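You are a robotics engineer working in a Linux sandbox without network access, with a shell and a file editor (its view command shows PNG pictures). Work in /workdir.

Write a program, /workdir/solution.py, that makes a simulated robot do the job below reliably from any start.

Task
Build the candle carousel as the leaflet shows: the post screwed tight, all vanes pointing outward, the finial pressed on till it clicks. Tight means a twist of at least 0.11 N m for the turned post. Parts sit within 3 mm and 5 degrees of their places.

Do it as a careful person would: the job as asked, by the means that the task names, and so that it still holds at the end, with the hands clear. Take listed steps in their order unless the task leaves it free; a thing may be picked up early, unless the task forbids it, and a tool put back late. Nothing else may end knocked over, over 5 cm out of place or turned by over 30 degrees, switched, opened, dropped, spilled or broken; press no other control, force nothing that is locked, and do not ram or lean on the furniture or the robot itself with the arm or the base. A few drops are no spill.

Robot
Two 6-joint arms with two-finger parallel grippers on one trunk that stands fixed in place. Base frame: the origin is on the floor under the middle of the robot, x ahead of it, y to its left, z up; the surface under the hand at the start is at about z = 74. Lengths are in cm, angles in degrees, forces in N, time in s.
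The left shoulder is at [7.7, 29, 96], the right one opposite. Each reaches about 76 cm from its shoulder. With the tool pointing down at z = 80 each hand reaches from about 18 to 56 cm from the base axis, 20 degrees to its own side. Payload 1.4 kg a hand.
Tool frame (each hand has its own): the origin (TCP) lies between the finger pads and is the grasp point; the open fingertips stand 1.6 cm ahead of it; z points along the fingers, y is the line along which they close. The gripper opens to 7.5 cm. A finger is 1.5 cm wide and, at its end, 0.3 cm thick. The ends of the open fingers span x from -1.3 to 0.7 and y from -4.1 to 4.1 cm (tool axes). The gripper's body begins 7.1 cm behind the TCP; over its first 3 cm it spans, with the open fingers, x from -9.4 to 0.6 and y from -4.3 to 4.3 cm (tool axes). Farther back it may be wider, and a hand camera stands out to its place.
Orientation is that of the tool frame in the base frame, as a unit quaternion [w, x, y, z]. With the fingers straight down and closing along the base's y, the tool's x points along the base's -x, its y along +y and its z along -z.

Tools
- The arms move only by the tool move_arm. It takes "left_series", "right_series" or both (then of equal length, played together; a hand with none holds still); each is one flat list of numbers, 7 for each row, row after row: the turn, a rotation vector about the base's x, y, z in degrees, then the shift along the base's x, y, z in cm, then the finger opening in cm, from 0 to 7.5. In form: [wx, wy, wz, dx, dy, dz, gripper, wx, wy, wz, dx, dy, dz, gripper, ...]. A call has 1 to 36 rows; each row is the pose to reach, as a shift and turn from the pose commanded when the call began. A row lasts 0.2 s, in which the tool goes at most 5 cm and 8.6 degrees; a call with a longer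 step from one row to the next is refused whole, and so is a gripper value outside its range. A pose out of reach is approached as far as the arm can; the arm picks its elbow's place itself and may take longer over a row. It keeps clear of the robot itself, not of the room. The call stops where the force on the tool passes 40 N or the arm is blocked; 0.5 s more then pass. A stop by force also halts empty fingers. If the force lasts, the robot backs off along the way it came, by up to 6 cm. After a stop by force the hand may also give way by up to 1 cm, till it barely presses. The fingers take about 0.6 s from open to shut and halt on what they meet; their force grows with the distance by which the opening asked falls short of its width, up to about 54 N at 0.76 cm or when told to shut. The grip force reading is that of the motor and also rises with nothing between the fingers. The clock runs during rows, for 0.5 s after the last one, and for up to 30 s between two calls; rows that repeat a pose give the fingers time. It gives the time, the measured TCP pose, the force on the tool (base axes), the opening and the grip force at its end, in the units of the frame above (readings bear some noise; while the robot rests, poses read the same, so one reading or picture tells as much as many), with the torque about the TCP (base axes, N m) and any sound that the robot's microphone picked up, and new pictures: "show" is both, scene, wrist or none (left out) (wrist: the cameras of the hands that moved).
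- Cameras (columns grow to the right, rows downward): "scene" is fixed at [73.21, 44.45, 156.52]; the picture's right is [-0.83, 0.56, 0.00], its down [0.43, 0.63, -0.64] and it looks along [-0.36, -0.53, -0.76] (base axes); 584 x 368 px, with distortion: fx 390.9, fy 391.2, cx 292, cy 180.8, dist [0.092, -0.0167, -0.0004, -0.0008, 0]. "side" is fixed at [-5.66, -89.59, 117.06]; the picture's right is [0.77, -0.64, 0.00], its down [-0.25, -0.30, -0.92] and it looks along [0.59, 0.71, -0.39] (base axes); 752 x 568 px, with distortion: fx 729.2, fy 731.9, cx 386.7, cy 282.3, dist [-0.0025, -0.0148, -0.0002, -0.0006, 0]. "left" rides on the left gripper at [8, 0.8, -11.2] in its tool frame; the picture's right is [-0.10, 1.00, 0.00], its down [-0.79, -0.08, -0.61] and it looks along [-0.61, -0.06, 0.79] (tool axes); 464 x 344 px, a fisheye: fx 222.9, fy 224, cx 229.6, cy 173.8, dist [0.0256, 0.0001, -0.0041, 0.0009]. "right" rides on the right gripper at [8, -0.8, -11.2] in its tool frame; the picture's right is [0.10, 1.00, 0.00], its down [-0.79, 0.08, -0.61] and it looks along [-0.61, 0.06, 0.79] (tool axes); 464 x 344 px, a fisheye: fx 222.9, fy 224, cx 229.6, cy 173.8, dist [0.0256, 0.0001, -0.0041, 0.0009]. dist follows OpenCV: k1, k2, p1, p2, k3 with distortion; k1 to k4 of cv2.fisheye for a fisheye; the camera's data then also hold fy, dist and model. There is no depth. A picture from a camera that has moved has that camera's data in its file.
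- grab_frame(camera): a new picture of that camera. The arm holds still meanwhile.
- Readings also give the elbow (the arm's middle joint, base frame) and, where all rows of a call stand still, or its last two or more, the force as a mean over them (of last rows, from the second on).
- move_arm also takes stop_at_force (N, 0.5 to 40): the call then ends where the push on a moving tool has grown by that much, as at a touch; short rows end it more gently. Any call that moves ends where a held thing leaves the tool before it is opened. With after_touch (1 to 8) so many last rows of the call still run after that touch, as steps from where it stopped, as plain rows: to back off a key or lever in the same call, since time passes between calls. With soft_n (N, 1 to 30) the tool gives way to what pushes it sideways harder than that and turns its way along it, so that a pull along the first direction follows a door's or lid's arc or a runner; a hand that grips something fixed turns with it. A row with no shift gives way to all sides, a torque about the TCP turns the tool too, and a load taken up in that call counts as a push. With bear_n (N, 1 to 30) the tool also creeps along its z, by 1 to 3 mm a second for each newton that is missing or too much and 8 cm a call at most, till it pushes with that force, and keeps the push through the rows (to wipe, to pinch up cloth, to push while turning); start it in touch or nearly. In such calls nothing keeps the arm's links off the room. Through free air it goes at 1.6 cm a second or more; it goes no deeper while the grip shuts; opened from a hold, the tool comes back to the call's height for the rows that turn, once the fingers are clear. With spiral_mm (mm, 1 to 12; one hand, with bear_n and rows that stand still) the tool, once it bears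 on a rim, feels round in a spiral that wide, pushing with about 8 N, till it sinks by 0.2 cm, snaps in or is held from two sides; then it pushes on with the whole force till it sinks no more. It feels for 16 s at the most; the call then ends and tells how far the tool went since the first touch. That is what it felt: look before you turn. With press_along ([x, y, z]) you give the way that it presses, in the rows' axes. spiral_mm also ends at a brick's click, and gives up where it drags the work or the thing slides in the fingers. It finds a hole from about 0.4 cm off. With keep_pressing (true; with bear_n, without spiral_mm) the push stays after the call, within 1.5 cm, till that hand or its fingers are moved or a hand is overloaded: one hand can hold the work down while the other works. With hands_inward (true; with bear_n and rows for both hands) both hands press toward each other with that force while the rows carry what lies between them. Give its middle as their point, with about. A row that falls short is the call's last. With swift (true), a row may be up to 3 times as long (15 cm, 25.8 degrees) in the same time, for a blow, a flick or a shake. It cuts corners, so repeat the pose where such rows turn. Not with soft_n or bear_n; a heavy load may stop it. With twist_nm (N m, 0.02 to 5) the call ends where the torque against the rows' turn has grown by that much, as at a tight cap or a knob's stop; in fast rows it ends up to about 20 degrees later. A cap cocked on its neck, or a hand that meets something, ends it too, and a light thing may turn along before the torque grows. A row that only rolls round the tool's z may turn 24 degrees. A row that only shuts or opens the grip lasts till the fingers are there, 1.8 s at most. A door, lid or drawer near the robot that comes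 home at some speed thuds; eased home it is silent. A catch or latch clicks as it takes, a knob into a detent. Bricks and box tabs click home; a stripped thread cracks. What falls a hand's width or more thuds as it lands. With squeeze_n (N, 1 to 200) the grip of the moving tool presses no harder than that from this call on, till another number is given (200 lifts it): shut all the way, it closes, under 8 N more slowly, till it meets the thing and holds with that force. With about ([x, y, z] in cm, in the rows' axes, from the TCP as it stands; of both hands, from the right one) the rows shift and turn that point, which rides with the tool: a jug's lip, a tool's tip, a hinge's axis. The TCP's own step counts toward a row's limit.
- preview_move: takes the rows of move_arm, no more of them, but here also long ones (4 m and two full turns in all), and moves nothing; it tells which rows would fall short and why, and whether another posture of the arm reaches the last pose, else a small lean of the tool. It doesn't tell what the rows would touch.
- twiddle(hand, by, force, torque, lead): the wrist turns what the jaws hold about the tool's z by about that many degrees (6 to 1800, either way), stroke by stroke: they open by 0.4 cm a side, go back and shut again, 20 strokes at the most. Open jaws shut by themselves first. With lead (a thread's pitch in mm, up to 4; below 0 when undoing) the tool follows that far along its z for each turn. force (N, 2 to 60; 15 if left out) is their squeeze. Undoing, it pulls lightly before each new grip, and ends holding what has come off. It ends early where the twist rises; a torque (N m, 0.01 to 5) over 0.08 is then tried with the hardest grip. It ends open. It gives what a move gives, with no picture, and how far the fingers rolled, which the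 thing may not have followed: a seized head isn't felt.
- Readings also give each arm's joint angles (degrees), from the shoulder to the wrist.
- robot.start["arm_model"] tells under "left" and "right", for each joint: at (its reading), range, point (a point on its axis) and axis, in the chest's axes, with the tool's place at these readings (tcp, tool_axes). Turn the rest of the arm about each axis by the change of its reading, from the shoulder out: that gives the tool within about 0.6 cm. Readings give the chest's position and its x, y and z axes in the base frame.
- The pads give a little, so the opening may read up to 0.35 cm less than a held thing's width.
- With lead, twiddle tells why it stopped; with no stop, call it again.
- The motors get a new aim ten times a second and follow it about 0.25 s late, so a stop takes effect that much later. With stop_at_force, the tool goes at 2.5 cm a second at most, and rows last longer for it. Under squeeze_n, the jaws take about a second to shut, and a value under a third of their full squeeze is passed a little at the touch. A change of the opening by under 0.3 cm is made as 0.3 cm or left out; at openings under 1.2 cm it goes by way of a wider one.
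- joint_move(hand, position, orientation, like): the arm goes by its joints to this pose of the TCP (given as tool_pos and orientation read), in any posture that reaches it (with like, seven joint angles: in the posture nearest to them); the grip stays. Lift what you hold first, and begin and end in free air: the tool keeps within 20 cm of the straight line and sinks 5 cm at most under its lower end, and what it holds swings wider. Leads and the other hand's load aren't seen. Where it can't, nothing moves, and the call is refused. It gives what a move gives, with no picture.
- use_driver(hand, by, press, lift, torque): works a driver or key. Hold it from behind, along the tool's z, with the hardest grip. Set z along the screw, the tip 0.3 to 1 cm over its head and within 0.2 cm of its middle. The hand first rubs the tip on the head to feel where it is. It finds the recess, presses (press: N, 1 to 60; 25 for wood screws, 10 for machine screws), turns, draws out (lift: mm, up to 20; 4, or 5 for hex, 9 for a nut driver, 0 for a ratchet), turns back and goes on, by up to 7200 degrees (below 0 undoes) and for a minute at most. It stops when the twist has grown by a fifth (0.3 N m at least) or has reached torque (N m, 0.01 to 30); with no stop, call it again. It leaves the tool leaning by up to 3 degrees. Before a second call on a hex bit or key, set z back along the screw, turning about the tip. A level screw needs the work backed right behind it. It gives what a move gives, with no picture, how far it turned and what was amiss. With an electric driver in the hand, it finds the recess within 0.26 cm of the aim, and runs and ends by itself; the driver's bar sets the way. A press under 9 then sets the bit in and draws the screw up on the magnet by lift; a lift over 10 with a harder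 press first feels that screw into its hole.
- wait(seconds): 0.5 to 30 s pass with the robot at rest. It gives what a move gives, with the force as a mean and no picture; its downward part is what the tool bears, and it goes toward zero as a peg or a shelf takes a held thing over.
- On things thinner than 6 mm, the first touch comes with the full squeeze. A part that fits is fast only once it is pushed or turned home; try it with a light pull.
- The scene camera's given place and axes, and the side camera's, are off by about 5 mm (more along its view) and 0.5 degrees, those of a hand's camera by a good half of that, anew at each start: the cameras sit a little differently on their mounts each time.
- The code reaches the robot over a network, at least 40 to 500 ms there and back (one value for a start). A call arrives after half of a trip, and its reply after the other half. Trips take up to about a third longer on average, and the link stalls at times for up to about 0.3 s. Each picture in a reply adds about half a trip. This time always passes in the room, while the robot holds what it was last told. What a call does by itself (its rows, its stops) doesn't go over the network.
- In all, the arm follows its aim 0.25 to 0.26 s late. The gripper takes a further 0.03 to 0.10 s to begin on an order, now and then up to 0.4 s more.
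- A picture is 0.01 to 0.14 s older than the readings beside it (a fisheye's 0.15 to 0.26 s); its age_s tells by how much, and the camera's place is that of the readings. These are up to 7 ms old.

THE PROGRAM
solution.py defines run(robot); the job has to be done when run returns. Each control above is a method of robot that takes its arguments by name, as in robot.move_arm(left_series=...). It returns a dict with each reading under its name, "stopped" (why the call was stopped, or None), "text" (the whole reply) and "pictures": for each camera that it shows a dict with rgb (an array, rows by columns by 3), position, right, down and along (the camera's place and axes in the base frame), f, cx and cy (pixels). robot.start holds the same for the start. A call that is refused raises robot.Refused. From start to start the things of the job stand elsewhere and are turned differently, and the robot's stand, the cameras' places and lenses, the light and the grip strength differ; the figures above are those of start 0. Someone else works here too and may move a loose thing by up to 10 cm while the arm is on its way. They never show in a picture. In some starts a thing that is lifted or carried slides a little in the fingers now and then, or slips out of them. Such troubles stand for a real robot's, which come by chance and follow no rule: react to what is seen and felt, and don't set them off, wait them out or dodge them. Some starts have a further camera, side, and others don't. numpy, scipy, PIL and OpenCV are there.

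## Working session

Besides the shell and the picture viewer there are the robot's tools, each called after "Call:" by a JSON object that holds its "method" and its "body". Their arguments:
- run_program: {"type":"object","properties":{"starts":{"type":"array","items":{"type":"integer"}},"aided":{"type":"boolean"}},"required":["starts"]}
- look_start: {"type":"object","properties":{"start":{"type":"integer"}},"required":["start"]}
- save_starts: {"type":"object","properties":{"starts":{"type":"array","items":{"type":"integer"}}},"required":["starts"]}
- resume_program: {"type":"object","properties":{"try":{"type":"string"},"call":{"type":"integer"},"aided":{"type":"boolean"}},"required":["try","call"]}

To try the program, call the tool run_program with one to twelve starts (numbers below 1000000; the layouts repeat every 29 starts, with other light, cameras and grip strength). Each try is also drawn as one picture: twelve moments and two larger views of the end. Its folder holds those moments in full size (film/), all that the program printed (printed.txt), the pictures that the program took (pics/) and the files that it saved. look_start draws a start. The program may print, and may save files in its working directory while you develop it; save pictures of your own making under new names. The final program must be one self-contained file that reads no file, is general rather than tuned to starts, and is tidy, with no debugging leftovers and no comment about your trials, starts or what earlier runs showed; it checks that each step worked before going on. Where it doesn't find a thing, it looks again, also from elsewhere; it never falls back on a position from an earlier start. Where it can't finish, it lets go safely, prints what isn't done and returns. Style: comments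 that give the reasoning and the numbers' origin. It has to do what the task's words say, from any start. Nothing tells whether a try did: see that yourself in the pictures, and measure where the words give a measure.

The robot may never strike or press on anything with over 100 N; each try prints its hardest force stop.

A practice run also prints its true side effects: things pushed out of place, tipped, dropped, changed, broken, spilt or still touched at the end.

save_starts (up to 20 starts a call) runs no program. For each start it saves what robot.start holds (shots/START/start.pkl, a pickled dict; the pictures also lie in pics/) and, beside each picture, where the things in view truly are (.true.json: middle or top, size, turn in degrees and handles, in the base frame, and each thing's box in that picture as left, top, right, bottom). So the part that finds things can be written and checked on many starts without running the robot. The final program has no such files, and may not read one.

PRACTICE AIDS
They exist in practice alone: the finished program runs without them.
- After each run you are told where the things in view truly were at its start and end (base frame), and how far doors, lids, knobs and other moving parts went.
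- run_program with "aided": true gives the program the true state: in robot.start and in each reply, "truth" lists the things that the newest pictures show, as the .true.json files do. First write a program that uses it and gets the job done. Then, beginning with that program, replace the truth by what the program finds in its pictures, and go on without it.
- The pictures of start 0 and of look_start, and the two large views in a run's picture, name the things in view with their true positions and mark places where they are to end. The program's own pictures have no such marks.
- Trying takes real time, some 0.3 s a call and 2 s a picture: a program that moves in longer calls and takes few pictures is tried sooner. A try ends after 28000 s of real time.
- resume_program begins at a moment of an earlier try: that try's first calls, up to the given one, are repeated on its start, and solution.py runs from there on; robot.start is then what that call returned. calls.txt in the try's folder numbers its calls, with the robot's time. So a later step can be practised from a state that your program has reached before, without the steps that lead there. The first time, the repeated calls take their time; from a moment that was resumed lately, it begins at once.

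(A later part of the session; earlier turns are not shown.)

View /workdir/runs/038_start16/film.png

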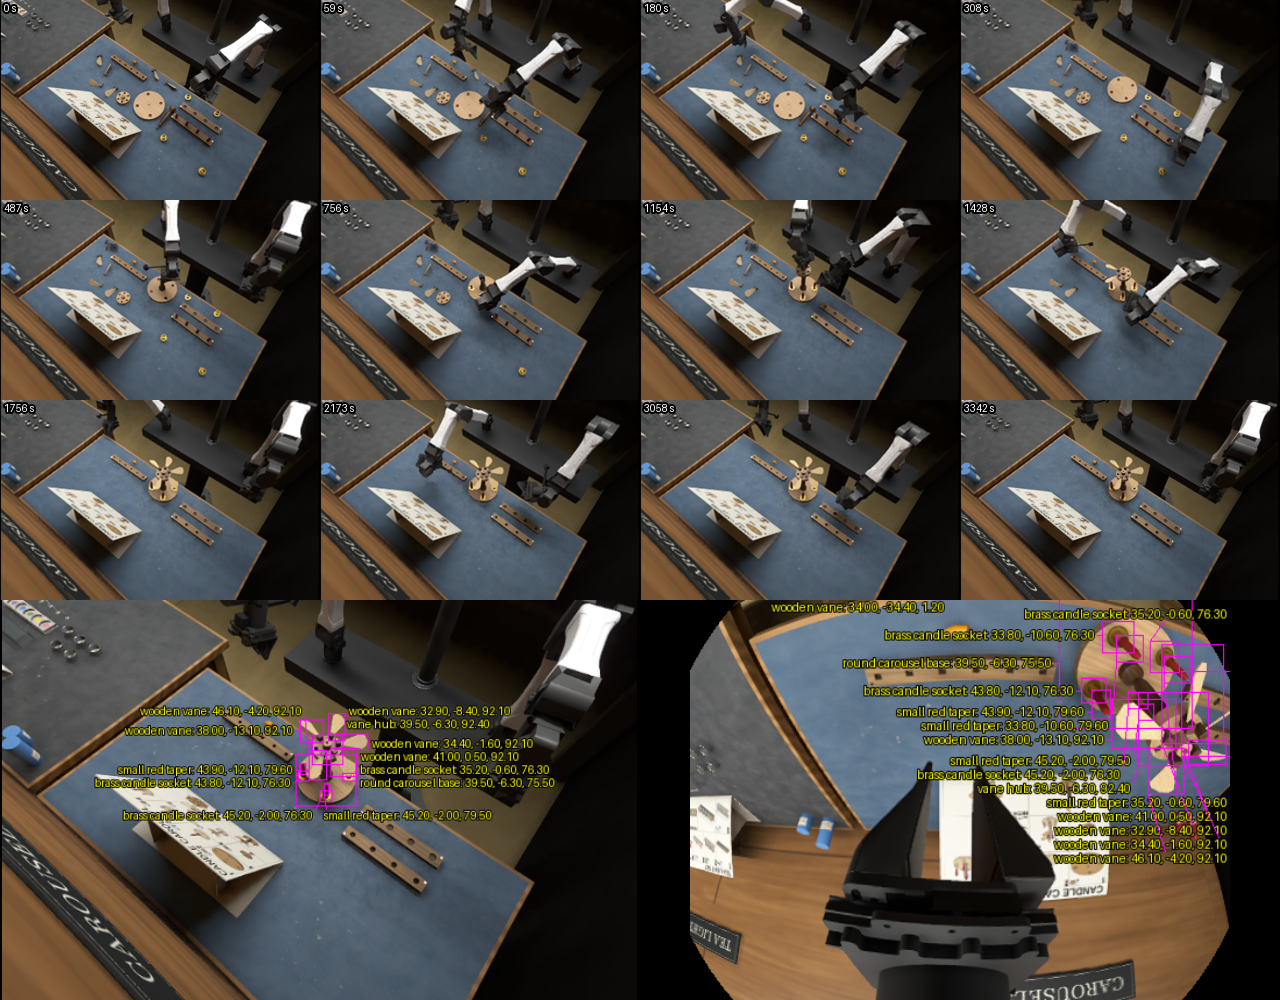

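```bash
cd /workdir && wc -l src/*.py && cat build.sh && cat dev/full.py && cat dev/common.py
```

```text
   201 src/10_geometry.py
   128 src/20_kinematics.py
   132 src/30_arm.py
   211 src/40_shapes.py
   280 src/50_vision.py
   232 src/55_search.py
   290 src/60_cell.py
   175 src/70_survey.py
   125 src/75_grasps.py
   327 src/80_hands.py
   135 src/85_fit.py
   118 src/87_turn.py
   318 src/90_job.py
  2672 total
#!/bin/bash
# usage: build.sh [devfile]  -> core.py (all of src), solution.py (core + devfile)
cd /workdir; cat src/*.py > core.py; cp core.py solution.py
if [ -n "$1" ]; then cat dev/common.py >> solution.py; cat dev/$1.py >> solution.py; fi
python3 -c "import ast;ast.parse(open('solution.py').read())"
cat core.py dev/common.py > lab.py
def run(robot):
    robot = Tap(robot); trace.robot = robot
    finish(Job(robot))


import pickle, time, sys, os
np.set_printoptions(precision=2, suppress=True, linewidth=170)
class Tap:
    def __init__(s, robot): s.r, s.start, s.n, s.Refused, s.log, s.truth = robot, robot.start, 0, robot.Refused, [], robot.start.get('truth')
    def __getattr__(s, k):
        f = getattr(s.r, k)
        def g(**kw):
            r = f(**kw); s.n += 1; s.truth = r.get('truth') or s.truth
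            s.log.append((s.n, k, kw, {a: b for a, b in r.items() if a not in ('pictures', 'truth')}))
            return r
        return g
class Pk(pickle.Pickler):
    def persistent_id(s, o):
        if isinstance(o, Tap): return 'robot'
        if isinstance(o, Shape): return 'S' + [k for k, v in SHAPES.items() if v is o][0]
        if isinstance(o, type) and o.__name__ in ('Arm', 'View', 'Thing', 'Bench', 'Solids', 'Survey', 'Job', 'Hands', 'Fitter', 'Cell', 'Grasps') : return 'C' + o.__name__
class Un(pickle.Unpickler):
    robot = None
    def persistent_load(s, k): return s.robot if k == 'robot' else SHAPES[k[1:]] if k[0] == 'S' else globals()[k[1:]]
def dump(o, fn):
    with open(fn, 'wb') as f: Pk(f).dump(o)
def undump(fn, robot=None):
    u = Un(open(fn, 'rb')); u.robot = robot; return u.load()
def overlay(view, things, z=2, col=(0, 255, 0)):
    im = cv2.resize(view.image, None, fx=z, fy=z, interpolation=cv2.INTER_CUBIC); im = (255 * (im / 255.) ** .8).astype(np.uint8)
    scene = Solids.join(t.solids() for t in things)
    for t in things:
        for p in view.outline(t, scene)[1]: cv2.circle(im, (int((p[0] + .5) * z * 16 - 8), int((p[1] + .5) * z * 16 - 8)), 14, col, -1, cv2.LINE_AA, 4)
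    return im
def sheet(ims, cols, fn='/workdir/v/a.png'):
    ims = list(ims)
    while len(ims) % cols: ims.append(ims[0] * 0)
    cv2.imwrite(fn, np.vstack([np.hstack(ims[j:j + cols]) for j in range(0, len(ims), cols)])[..., ::-1])
def crop(view, t, things, cm=3.5, size=300, draw=True, point=None):
    P = moved(inverse(view.pose), (t.middle if point is None else point)[None]); u, v = view.project(P)[0]; h = cm * view.focal[0] / norm(P[0]); z = size / (2 * h)
    M = np.array([[z, 0, size / 2 - z * u], [0, z, size / 2 - z * v]]); im = cv2.warpAffine(view.image, M, (size, size), flags=cv2.INTER_CUBIC)
    im = (255 * (im / 255.) ** .75).astype(np.uint8); scene = Solids.join(o.solids() for o in things)
    for o in (things if draw == 'all' else [t] if draw else []):
        for p in view.outline(o, scene)[1]:
            q = M @ np.r_[p, 1]
            if 0 <= q[0] < size and 0 <= q[1] < size: cv2.circle(im, (int(q[0] * 16), int(q[1] * 16)), 18, (0, 255, 0), -1, cv2.LINE_AA, 4)
    return im

T0 = time.time()
class Trace:
    robot = None; f = None
    def __call__(s, *a):
        line = ' '.join(str(x) for x in a).replace('array', '').replace('np.float64', '')
        if s.robot is None: return print(line)
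        s.f = s.f or open('trace.txt', 'w')
        s.f.write(f'[{s.robot.n} {time.time() - T0:.0f}s] {line}\n'); s.f.flush()
trace = Trace()
View.fix = np.eye(4)

def save(c, name):
    c.calls = c.robot.n; c.log = c.robot.log; dump(c, name + '.pkl'); trace('SAVED', name, c.calls)
def resume(robot, fn):
    robot = Tap(robot); trace.robot = robot; c = undump('/workdir/runs/' + fn + '.pkl', robot); robot.n = c.calls; c.note(robot.start); return c
def said(r, *skip):
    known = ('time', 'left_', 'right_', 'chest', 'left joints', 'right joints', 'taken', 'stops so far')
    return ' | '.join(l for l in r['text'].split('\n') if not l.startswith(known) and 'truth' not in l[:8])[:400]
SHOTS = []; DUMP = False
def shot(c, t, cm=3.0, point=None):
    for v in c.views: SHOTS.append(crop(v, t, c.things(), cm, 260, 'all', point))
    os.makedirs('shots', exist_ok=True); sheet(SHOTS[-len(c.views):], len(c.views), 'shots/%d.jpg' % c.robot.n); del SHOTS[:]
    if DUMP:
        r = c.robot; log = getattr(c, 'log', None); c.log = None; os.makedirs('m', exist_ok=True); dump(c, 'm/%d.pkl' % r.n); c.log = log
Arm.strain = np.zeros(6)
Thing.host = Thing.seat = None
def probe(c,part,host,seats,entry,tip,pushes,deeper=0.,dip=.5):
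    arm=c.fetch(part,host.pose@seats,entry+1.3); save(c,'got')
    seat,eyes=c.present(arm,host,seats,entry,tip)
    def state(tag,r):
        trace(tag,numbers(inverse(host.pose@seat)@part.pose),r[arm.name+'_ft_force'],arm.gap,said(r))
    at=lambda h: host.pose@seat@shift(z=h)@inverse(part.in_hand)
    for attempt in range(4):
        r=c.glide(arm,at(entry-dip),0.15,learn=False); state('dip',r)
        c.expect(eyes,{t:t.doubt/4 for t in [part]+host.line()},(5,3,2,2)); state('seen',r); shot(c,part,3,moved(part.pose,tip[None])[0])
        if (inverse(host.pose@seat)@part.pose)[2,3]<entry-.2: break
        c.glide(arm,at(entry+.3),0.2); c.line_up(arm,eyes,host,seat,entry+.25,tip)
    else: raise Failed('no entry')
    for push in pushes:
        if np.hypot(*(inverse(host.pose@seat)@part.pose)[:2,3])>.5: raise Failed('slipped')
        r=c.glide(arm,at(-deeper if not push else min(0,(inverse(host.pose@seat)@part.pose)[2,3])),0.15,learn=False,push=push); state(push,r)
    r=c.glide(arm,arm.pose,learn=False); state('relax',r)
    c.let_go(arm,GRASPS[part.kind].opening[arm.grasp])
    c.expect(eyes,{part:LYING/3,**{t:t.doubt/4 for t in host.line()}},(5,3,2,2)); state('seen',r); shot(c,part,3,moved(part.pose,tip[None])[0])
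    part.host,part.seat=host,inverse(host.pose)@part.pose
    return seat
Thing.anchor = None
def upgrade(c):
    for a in c.arms:
        if a.lead[1,1]>1.0: a.lead=np.array([-FRICTION,FRICTION])
    for t in c.parts:
        if t.kind=='taper' and t.host is None and t.in_hand is None:
            S=c.bench.pose@TAPER_RACK_SEATS; t.pose=t.anchor=S[np.argmin(norm(S[:,:3,3]-t.pose[:3,3]))]
        if t.host and t.anchor is None and t.kind!='hub':
            if t.kind=='socket': t.seat=frame(t.seat[:3,0],UP,(BASE_HOLES@shift(z=-DISH))[np.argmin(norm(BASE_HOLES[:,:3,3]-t.seat[:3,3])),:3,3])
            t.anchor=t.seat
    carry_along(c.parts)
Arm.trail = np.zeros((0, 6))
Arm.grasp_spoilt = Arm.adrift = False; Cell.clicked = False
import traceback
def save_step(c):
    save_step.k = getattr(save_step, 'k', 0) + 1
    v = c.views; c.views = v[-2:]; c.calls = c.robot.n; c.log = []; dump(c, 's%d.pkl' % c.calls); c.views = v
    trace('STEP', c.calls, 'cpu %.0f' % time.process_time(), 'fitted', sum(t.host is not None for t in c.parts))
def trace_failure(c, e):
    trace('FAILURE', repr(e), ' < '.join(f.name for f in traceback.extract_tb(e.__traceback__)[::-1]))
    if not isinstance(e, Failed): trace(traceback.format_exc())
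    c.calls = c.robot.n; c.log = c.robot.log[-60:]; v = getattr(c, 'views', []); c.views = v[-6:]; dump(c, 'f%d.pkl' % c.calls); c.views = v
def finish(c):
    try:
        failure = c.work(); c.stand_clear(); trace('END', failure, 'cpu %.0f' % time.process_time()); print('END', failure, 'calls', c.robot.n, 'cpu %.0f' % time.process_time())
    except Exception as e:
        trace_failure(c, e); print('CRASH', traceback.format_exc()[-600:])
    c.log = c.robot.log; c.views = c.views[-6:]; dump(c, 'end.pkl')
    if c.robot.truth:
        import json; json.dump(c.robot.grab_frame(camera='scene').get('truth'), open('truth.json', 'w'))
Thing.leaflet = None; Thing.furniture = Bench.furniture
Thing.height_of = Bench.height_of; Thing.leaflet = shift(42, -22)
```

```bash
cd /workdir && cat src/80_hands.py
```

```text
# ---------------------------------------------------------------------------------------------
# Handling: choosing grasps, picking parts up and putting them down.
# ---------------------------------------------------------------------------------------------

BACK_OFF, LIFT = 3.5, 3.0       # cm from which a hand comes to a part, and a part to its place
ABSENT = 0.33                   # a thing that is there shows 0.6 to 0.9 of its edges; chance gives 0.2
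EMPTY = 0.07                    # the fingers' gap with nothing between; a vane's blade reads 0.13
HOP = 2.5                       # what speaks against putting a part down on the way (see rate)


def below(share, limit):
    return share is not None and share < limit


class Lost(Failed):
    """A part is not where it was thought to be."""

    def __init__(self, part):
        super().__init__(f"the {part.kind} is not where it was")
        self.part = part


class Blocked(Failed):
    """No hand can get at a part."""

    def __init__(self, part):
        super().__init__(f"no way was found to take the {part.kind}")
        self.part = part


class Hands(Survey):
    site = None     # where the carousel is built

    # ----- planning -----

    def wheel(self):
        """The vanes in the hub. Plans for the next one leave them out, as they can be spun aside."""
        return [t for t in self.parts if t.kind == "vane" and t.host]

    def wheel_to_come(self, part):
        """The space that the vanes will fill by the time that this part is wanted."""
        clouds = [drum(11.8, 17.2, 19.8) + self.site] * (part.kind in ("vane", "finial"))
        return Solids.around(*clouds)

    def rate(self, arm, poses, grasps, which, scene, rise=LIFT, slew=0):
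        """What speaks against holding a part at each of its poses (..., 4, 4) in each of the grasps:
        joints near their ends and little room. Infinite where the hand can't get there and away."""
        tools = slewed(poses[..., None, :, :] @ grasps.poses[which], slew)
        shape, tools = tools.shape[:-2], tools.reshape(-1, 4, 4)
        opening = np.broadcast_to(grasps.opening_for(which, slew), shape).ravel()
        cost, k = np.zeros(len(tools)), np.arange(len(tools))
        for up, back, least, weight in ((0, 0, 0.08, 0.1), (0, BACK_OFF, 0.4, 0.2), (rise, 0, 0.2, 0.2),
                                        (rise / 2, 0, 0.08, 0.05), (0, BACK_OFF / 2, 0.08, 0.05)):
            joints = arm.solve(shift(z=up) @ tools[k] @ shift(z=-back))
            spare = spare_range(joints)
            k, joints, spare = k[spare > 0], joints[spare > 0], spare[spare > 0]
            room = self.room(arm, joints, scene, opening[k]) if len(k) else spare
            cost[k] += 0.9 / (spare + 2) + weight / np.maximum(room, least)
            k = k[room > least]
        # A hand that leans over to the other's side is in the way of that one's camera.
        out, across = np.full(len(tools), np.inf), -arm.side * (tools[:, 1, :3] @ [-4.4, 0, -12])
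        out[k] = (cost + 0.04 * np.maximum(across + 3, 0))[k]
        return out.reshape(shape)

    def rests(self, part, scene):
        """Poses in which the part could be put down, each in all the turns that look the same."""
        ways = [] if part.kind == "vane" else [ROUND]
        if part.kind in LIES:
            flips = turn(Z, [0] if part.kind == "vane" else [0, 180])
            ways += [yaw @ LIES[part.kind] @ flips for yaw in turn(Z, np.arange(0, 360, 20) + self.random.uniform(0, 20))]
        elif part.tilt > 45:
            ways += [yaw @ tipped @ ROUND for yaw in ROUND[::3] for tipped in TIPPED.get(part.kind, ())]
        points = self.bench_points(1.5, 0.0)
        local = moved(inverse(self.bench.pose), points)
        to_edges = np.minimum(local[:, 0] + 1.5, BENCH_HALF_WIDTH - 3 - np.abs(local[:, 1]))
        free = np.minimum(scene.clearance(spheres(points + UP)[:, None], 8), to_edges)
        free = np.minimum(free, norm(points - self.site) - (12 if part.kind != "base" else -np.inf))
        nearest, out = KDTree(points[:, :2]), []
        for way in ways:
            middle = moved(way[0], part.shape.middle[None])[0] * (1, 1, 0)
            off, k = nearest.query(points[:, None, :2] + (moved(way[0], part.shape.marks[:16]) - middle)[:, :2])
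            slack = (free[k] - off).min(1) - 1.2
            for arm in self.arms:       # with room round it, and about 39 cm out, where the hand is most nimble
                worth = np.minimum(slack, 3) - np.abs(norm(points[:, :2] - (6, 30 * arm.side)) - 39) / 4
                worth = np.where(slack > 0, worth + self.random.uniform(0, part.tries, len(points)), -np.inf)
                for _ in range(5 if way is ROUND else 3):
                    if worth.max() > -6:
                        spot = points[np.argmax(worth)]
                        out.append(shift(*(spot - middle)) @ way)
                        worth[norm(points - spot) < 8] = -np.inf
        if not out:
            raise Failed(f"there is no free spot for the {part.kind}")
        return out

    def picks(self, part, slew=0, without=(), more=()):
        """What speaks against each arm's taking the part, in each of its turns, in each grasp."""
        grasps, scene = GRASPS[part.kind], Solids.join([self.obstacles(but=[part] * (not slew) + list(without)), *more])
        return grasps.cost + [self.rate(arm, part.pose @ grasps.turns, grasps, slice(None), scene, LIFT, slew)
                              for arm in self.arms]

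    def choose(self, part, seats, rise, clear_site=False):
        """How to go on with a loose part: how to take it (see pick), and where to put it down first
        (None if it can go straight to a seat)."""
        grasps, scene = GRASPS[part.kind], self.obstacles(but=[part])
        every, fitting = np.arange(len(grasps.cost)), np.flatnonzero(grasps.fits)
        if part.kind not in ("vane", "base", "hub") and part.tilt > 3:     # so that the pads can close level
            part.pose, part.anchor = frame(-UP, part.pose[:3, 2], part.pose[:3, 3]), None
        if part.anchor is None:     # far things are often seen a little too low
            part.pose = shift(z=max(-self.bench.height_of(part), 0)) @ part.pose
        picks = self.picks(part)
        finish = np.full((2, len(every)), np.inf)
        at_seat = self.obstacles(but=[part] + self.wheel()) if part.kind == "vane" else scene
        finish[:, fitting] = [self.rate(arm, seats, grasps, fitting, at_seat, rise).min(0) for arm in self.arms]
        onward, spot = finish + (np.inf if clear_site else 0), np.full(finish.shape, -1)
        if (picks.min(1) + onward).min() > (HOP + 3 if part.kind != "base" else 99):
            rests = self.rests(part, scene)
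            first = np.cumsum([0] + [len(r) for r in rests[:-1]])
            crowded = Solids.join([scene] + [self.wheel_to_come(part)] * (clear_site or bool(self.wheel())))
            at = np.array([np.minimum.reduceat(self.rate(arm, np.concatenate(rests), grasps, every, crowded), first)
                           for arm in self.arms])
            later = finish if np.isfinite(finish).any() else np.where(grasps.fits, 0, np.inf)[None]
            for _ in range(3):      # the least still to come from each rest, over up to three more picks
                rest_cost = (at + grasps.cost + later[:, None]).min((0, 2)) + HOP
                via = at + rest_cost[:, None]
                later = np.minimum(later, via.min(1))
            spot = np.where(via.min(1) < onward, via.argmin(1), -1)
            onward = np.minimum(onward, via.min(1))
        # A far part that lies crosswise is taken askew, which only does for moving it.
        for slews in ((0,), (15, -15), (30, -30), (45, -45))[:1 if part.tilt < 20 or part.kind == "base" else 4]:
            if slews[0]:
                onward, spot = via.min(1), via.argmin(1)
            total = np.array([self.picks(part, slew) if slew else picks for slew in slews]) + onward[:, None]
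            total += self.random.uniform(0, 1.5 * part.tries, total.shape)      # after a failure, try another way
            if np.isfinite(total.min()):
                s, a, k, g = np.unravel_index(np.argmin(total), total.shape)
                return (self.arms[a], g, grasps.turns[k], slews[s]), None if spot[a, g] < 0 else rests[spot[a, g]]
        raise Blocked(part)

    # ----- looking closely -----

    def match(self, views, doubts, reaches, guesses=()):
        """Fit the things in doubts, and the cameras, to the views. Returns for each thing how well the
        pictures bear it out, or None if they show too little of it."""
        marks = [t for t in self.things() if t not in doubts and (t.in_hand is None or any(v.arm.held is t for v in views))
                 and min(norm(t.middle - v.pose[:3, 3]) for v in views) < 30 + t.shape.size]

        def state():
            return [(v, "slip", v.slip) for v in views] + [(t, name, getattr(t, name)) for t in self.parts
                                                           for name in ("pose", "seat", "in_hand", "anchor")]

        def fitted(start, doubts, reaches):
            for entry in start:
                setattr(*entry)
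            adjust(views, doubts, self.things(), reaches, marks)
            scene = Solids.join(t.solids() for t in self.things())
            shares = {t: support(views, t, scene) for t in doubts}
            worth = sum(share * min(count, 60) for share, count in shares.values())
            return worth, {t: share if count > 12 else None for t, (share, count) in shares.items()}, state()

        before = state()
        worth, shares, after = fitted(before, doubts, reaches)
        worst = min(doubts, key=lambda t: 1 if shares[t] is None else shares[t])
        if below(shares[worst], 0.55):      # it may have spun, slid or been nudged beyond the fit's reach
            fitted(before, doubts, ())
            loose = {**doubts, worst: worst.doubt}
            best = max((fitted(before + change, loose, (9, 6, 3, 2)) for change in worst.other_guesses() + list(guesses)),
                       key=lambda result: result[0], default=(0,))
            trace("guessed", worst.kind, round(shares[worst], 2), round(worth), round(best[0]))
            if best[0] > worth + 5:
                worth, shares, after = best
        fitted(after, doubts, ())
        return shares

    def look(self, arms, doubts, reaches=(7, 5, 3, 2), guesses=()):
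        """Take a picture with each of these hands, match it, and correct the hand's place by it."""
        self.views = [self.snap(arm) for arm in arms]
        shares = self.match(self.views, doubts, reaches, guesses)
        for view in self.views:
            view.arm.fix = motion(numbers(view.pose @ inverse(view.model) @ view.fix))     # kept a true rotation
        return shares

    def expect(self, arms, doubts, reaches=(7, 5, 3, 2), guesses=()):
        """Look, and raise Lost for a thing that plainly isn't there."""
        before = {t: (t.pose, t.seat) for t in doubts}
        shares = self.look(arms, doubts, reaches, guesses)
        trace("look", " ".join(f"{t.kind} {shares[t] and round(shares[t], 2)} {np.round(t.pose[:3, 3] - before[t][0][:3, 3], 2)}" for t in doubts))
        for t, share in shares.items():
            if below(share, ABSENT):
                shot(self, t, 6)
                t.pose, t.seat = before[t]
                carry_along(self.parts)
                raise Lost(t)
        return shares

    # ----- picking and placing -----

    def set_grip(self, arm, opening, **options):
        arm.grip = float(np.clip(opening, 0, 7.5))
        for _ in range(2):
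            with suppress(Stopped):     # as when the pads slip off an edge; the opening will tell
                return self.send(arm, np.array([arm.aim] * 3), **options)

    def shut(self, arm, squeeze):
        """Under a set squeeze the jaws take a second, which is two such calls."""
        for _ in range(2):
            self.set_grip(arm, 0, squeeze_n=squeeze)

    def reach(self, arm, T, opening=None, but=()):
        """Bring the tool to a pose by a free way, with the other arm out of it."""
        arm.fix = np.eye(4)
        if opening is not None:
            arm.grip = arm.gap = opening
        goal = arm.solve(T)
        if spare_range(goal) < -3:
            raise Failed(f"the {arm.name} arm can't reach that far")
        other = self.other(arm)
        if other.held is None and other.solids().clearance(arm.spheres(goal), 9) < 8:
            self.rest(other)
        if not self.travel(arm, goal, but):
            self.rest(other)
            if not self.travel(arm, goal, but):
                raise Failed(f"the {arm.name} arm has no free way")

    def close_on(self, arm, tool, squeeze):
        self.glide(arm, tool, 0.3)
        miss = self.trim(arm, tool, FINGERTIP * UP, (2, 2, 2, 0.13, 0.13, 0.11), 3)
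        self.shut(arm, squeeze)
        trace("closed", round(miss, 1), arm.gap, numbers(inverse(tool) @ arm.pose))

    def pick(self, part, arm, grasp, twist, slew):
        grasps = GRASPS[part.kind]
        hold, opening = twist @ grasps.poses[grasp], grasps.opening_for(grasp, slew)
        trace("pick", part.kind, arm.name, grasp, slew, np.round(part.middle, 1), round(angle((part.pose @ hold)[:3, 2], -UP)))
        self.reach(arm, slewed(part.pose @ hold, slew) @ shift(z=-BACK_OFF), opening)
        self.expect([arm], {part: part.doubt / 2})
        self.glide(arm, slewed(part.pose @ hold, slew) @ shift(z=-1.2))
        self.expect([arm], {part: part.doubt / 4}, (4, 3, 2))
        self.close_on(arm, slewed(part.pose @ hold, slew), grasps.squeeze)
        if not -0.4 < arm.gap - grasps.width[grasp] < 0.25 or arm.gap < EMPTY:
            self.let_go(arm, max(opening, arm.gap + 1.5))
            raise Lost(part)
        # The pads square the part up and centre it; in their plane it stays where it lay.
        slid = numbers(inverse(arm.pose) @ slewed(part.pose @ hold, slew)) * (0, 1, 0, 1, 0, 1)
        arm.held, arm.grasp, arm.grasp_spoilt = part, grasp, False
        part.in_hand = part.anchor = motion(slid) @ inverse(hold)
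        askew = [inverse(slewed(arm.pose, left)) @ arm.pose @ part.in_hand for left in np.linspace(0, slew, 1 + abs(slew) // 8)[1:]]
        self.glide(arm, shift(z=LIFT) @ arm.pose)
        self.expect([arm], {part: CARRIED}, guesses=[[(part, "in_hand", T), (part, "anchor", T)] for T in askew])

    def let_go(self, arm, opening, away=BACK_OFF):
        """Open and draw back along the fingers."""
        if arm.held is not None:
            arm.held.in_hand = arm.held.anchor = None
            arm.held = None
        self.set_grip(arm, opening)
        for back in np.arange(away, 0.9, -1):
            if spare_range(arm.solve(arm.pose @ shift(z=-back))) > -4:
                return self.glide(arm, arm.pose @ shift(z=-back))

    def best_of(self, arm, poses, rise):
        """That one of the held part's possible poses which suits the arm best, as it now holds it."""
        part, grasps = arm.held, GRASPS[arm.held.kind]
        as_held = Grasps([(inverse(part.in_hand), grasps.width[arm.grasp], grasps.slack[arm.grasp], 0, True)], 0)
        scene = self.obstacles(but=[part])
        cost = self.rate(arm, poses, as_held, [0], scene, rise)[:, 0]
        if not np.isfinite(cost.min()):     # it sits a little otherwise than planned
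            joints = arm.solve(poses @ as_held.poses[0])
            cost = np.where(spare_range(joints) > -3, 0, np.inf)
            cost[cost == 0] = -self.room(arm, joints[cost == 0], scene, as_held.opening[0])
            if cost.min() > 0.15:
                raise Failed(f"the {part.kind} can't be brought to its place as it is held")
        return int(np.argmin(cost))

    def put_down(self, arm, poses):
        part = arm.held
        pose = poses[self.best_of(arm, poses, LIFT)]
        trace("put", part.kind, np.round(pose[:3, 3], 1), round(angle(pose[:3, 2], UP)))
        self.reach(arm, shift(z=LIFT) @ pose @ inverse(part.in_hand))
        self.expect([arm], {part: CARRIED})
        self.glide(arm, shift(z=0.7) @ pose @ inverse(part.in_hand))
        self.glide(arm, shift(z=-0.25) @ pose @ inverse(part.in_hand), 0.25, learn=False)
        trace("down", numbers(inverse(pose) @ part.pose))
        self.glide(arm, arm.pose, learn=False)      # or the hand would plunge as it opens
        yaw = numbers(part.pose @ inverse(pose))[2]
        part.pose = shift(*(part.pose - pose)[:2, 3]) @ shift(*pose[:3, 3]) @ turn(Z, yaw) @ shift(*-pose[:3, 3]) @ pose
        self.let_go(arm, GRASPS[part.kind].opening[arm.grasp])
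        self.expect([arm], {part: STANDING * (1 if part.tilt < 1 else (30, 30, 1, 1, 1, 5))}, (12, 7, 4, 2))

    def move_aside(self, part, seats):
        """Put a part down at a free spot, from which it is easy to take it to one of the seats."""
        self.current = part
        take, rest = self.choose(part, seats, LIFT, clear_site=True)
        self.pick(part, *take)
        self.put_down(take[0], rest)

    def set_down(self, arm):
        """Get rid of the held part: as it would lie or stand, or else as it is held, to topple as it will."""
        part = arm.held
        poses = np.concatenate(self.rests(part, self.obstacles(but=[part])))
        try:
            self.best_of(arm, poses, LIFT)
        except Failed:
            held = shift(*-part.middle) @ part.pose
            held = shift(z=TABLE - moved(held, part.shape.points)[:, 2].min()) @ held
            spots = np.unique(np.round(moved(poses, part.shape.middle[None])[:, 0, :2]), axis=0)
            poses = (shift(*spots.T)[:, None] @ ROUND @ held).reshape(-1, 4, 4)
        self.put_down(arm, poses)

    def fetch(self, part, seats, rise, make_ready=None):
        """Get the part into a hand in a grasp that can take it to one of the seats. Returns the arm.
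        make_ready(arm, grasp) is called while both hands are still free."""
        for arm in self.arms:
            if arm.held is part:
                return arm
            if arm.held is not None:
                self.set_down(arm)
        for _ in range(5):
            take, rest = self.choose(part, seats, rise)
            if rest is None and make_ready:
                make_ready(*take[:2])
            self.pick(part, *take)
            if rest is None:
                return take[0]
            self.put_down(take[0], rest)
        raise Failed(f"the {part.kind} could not be turned the right way")
```

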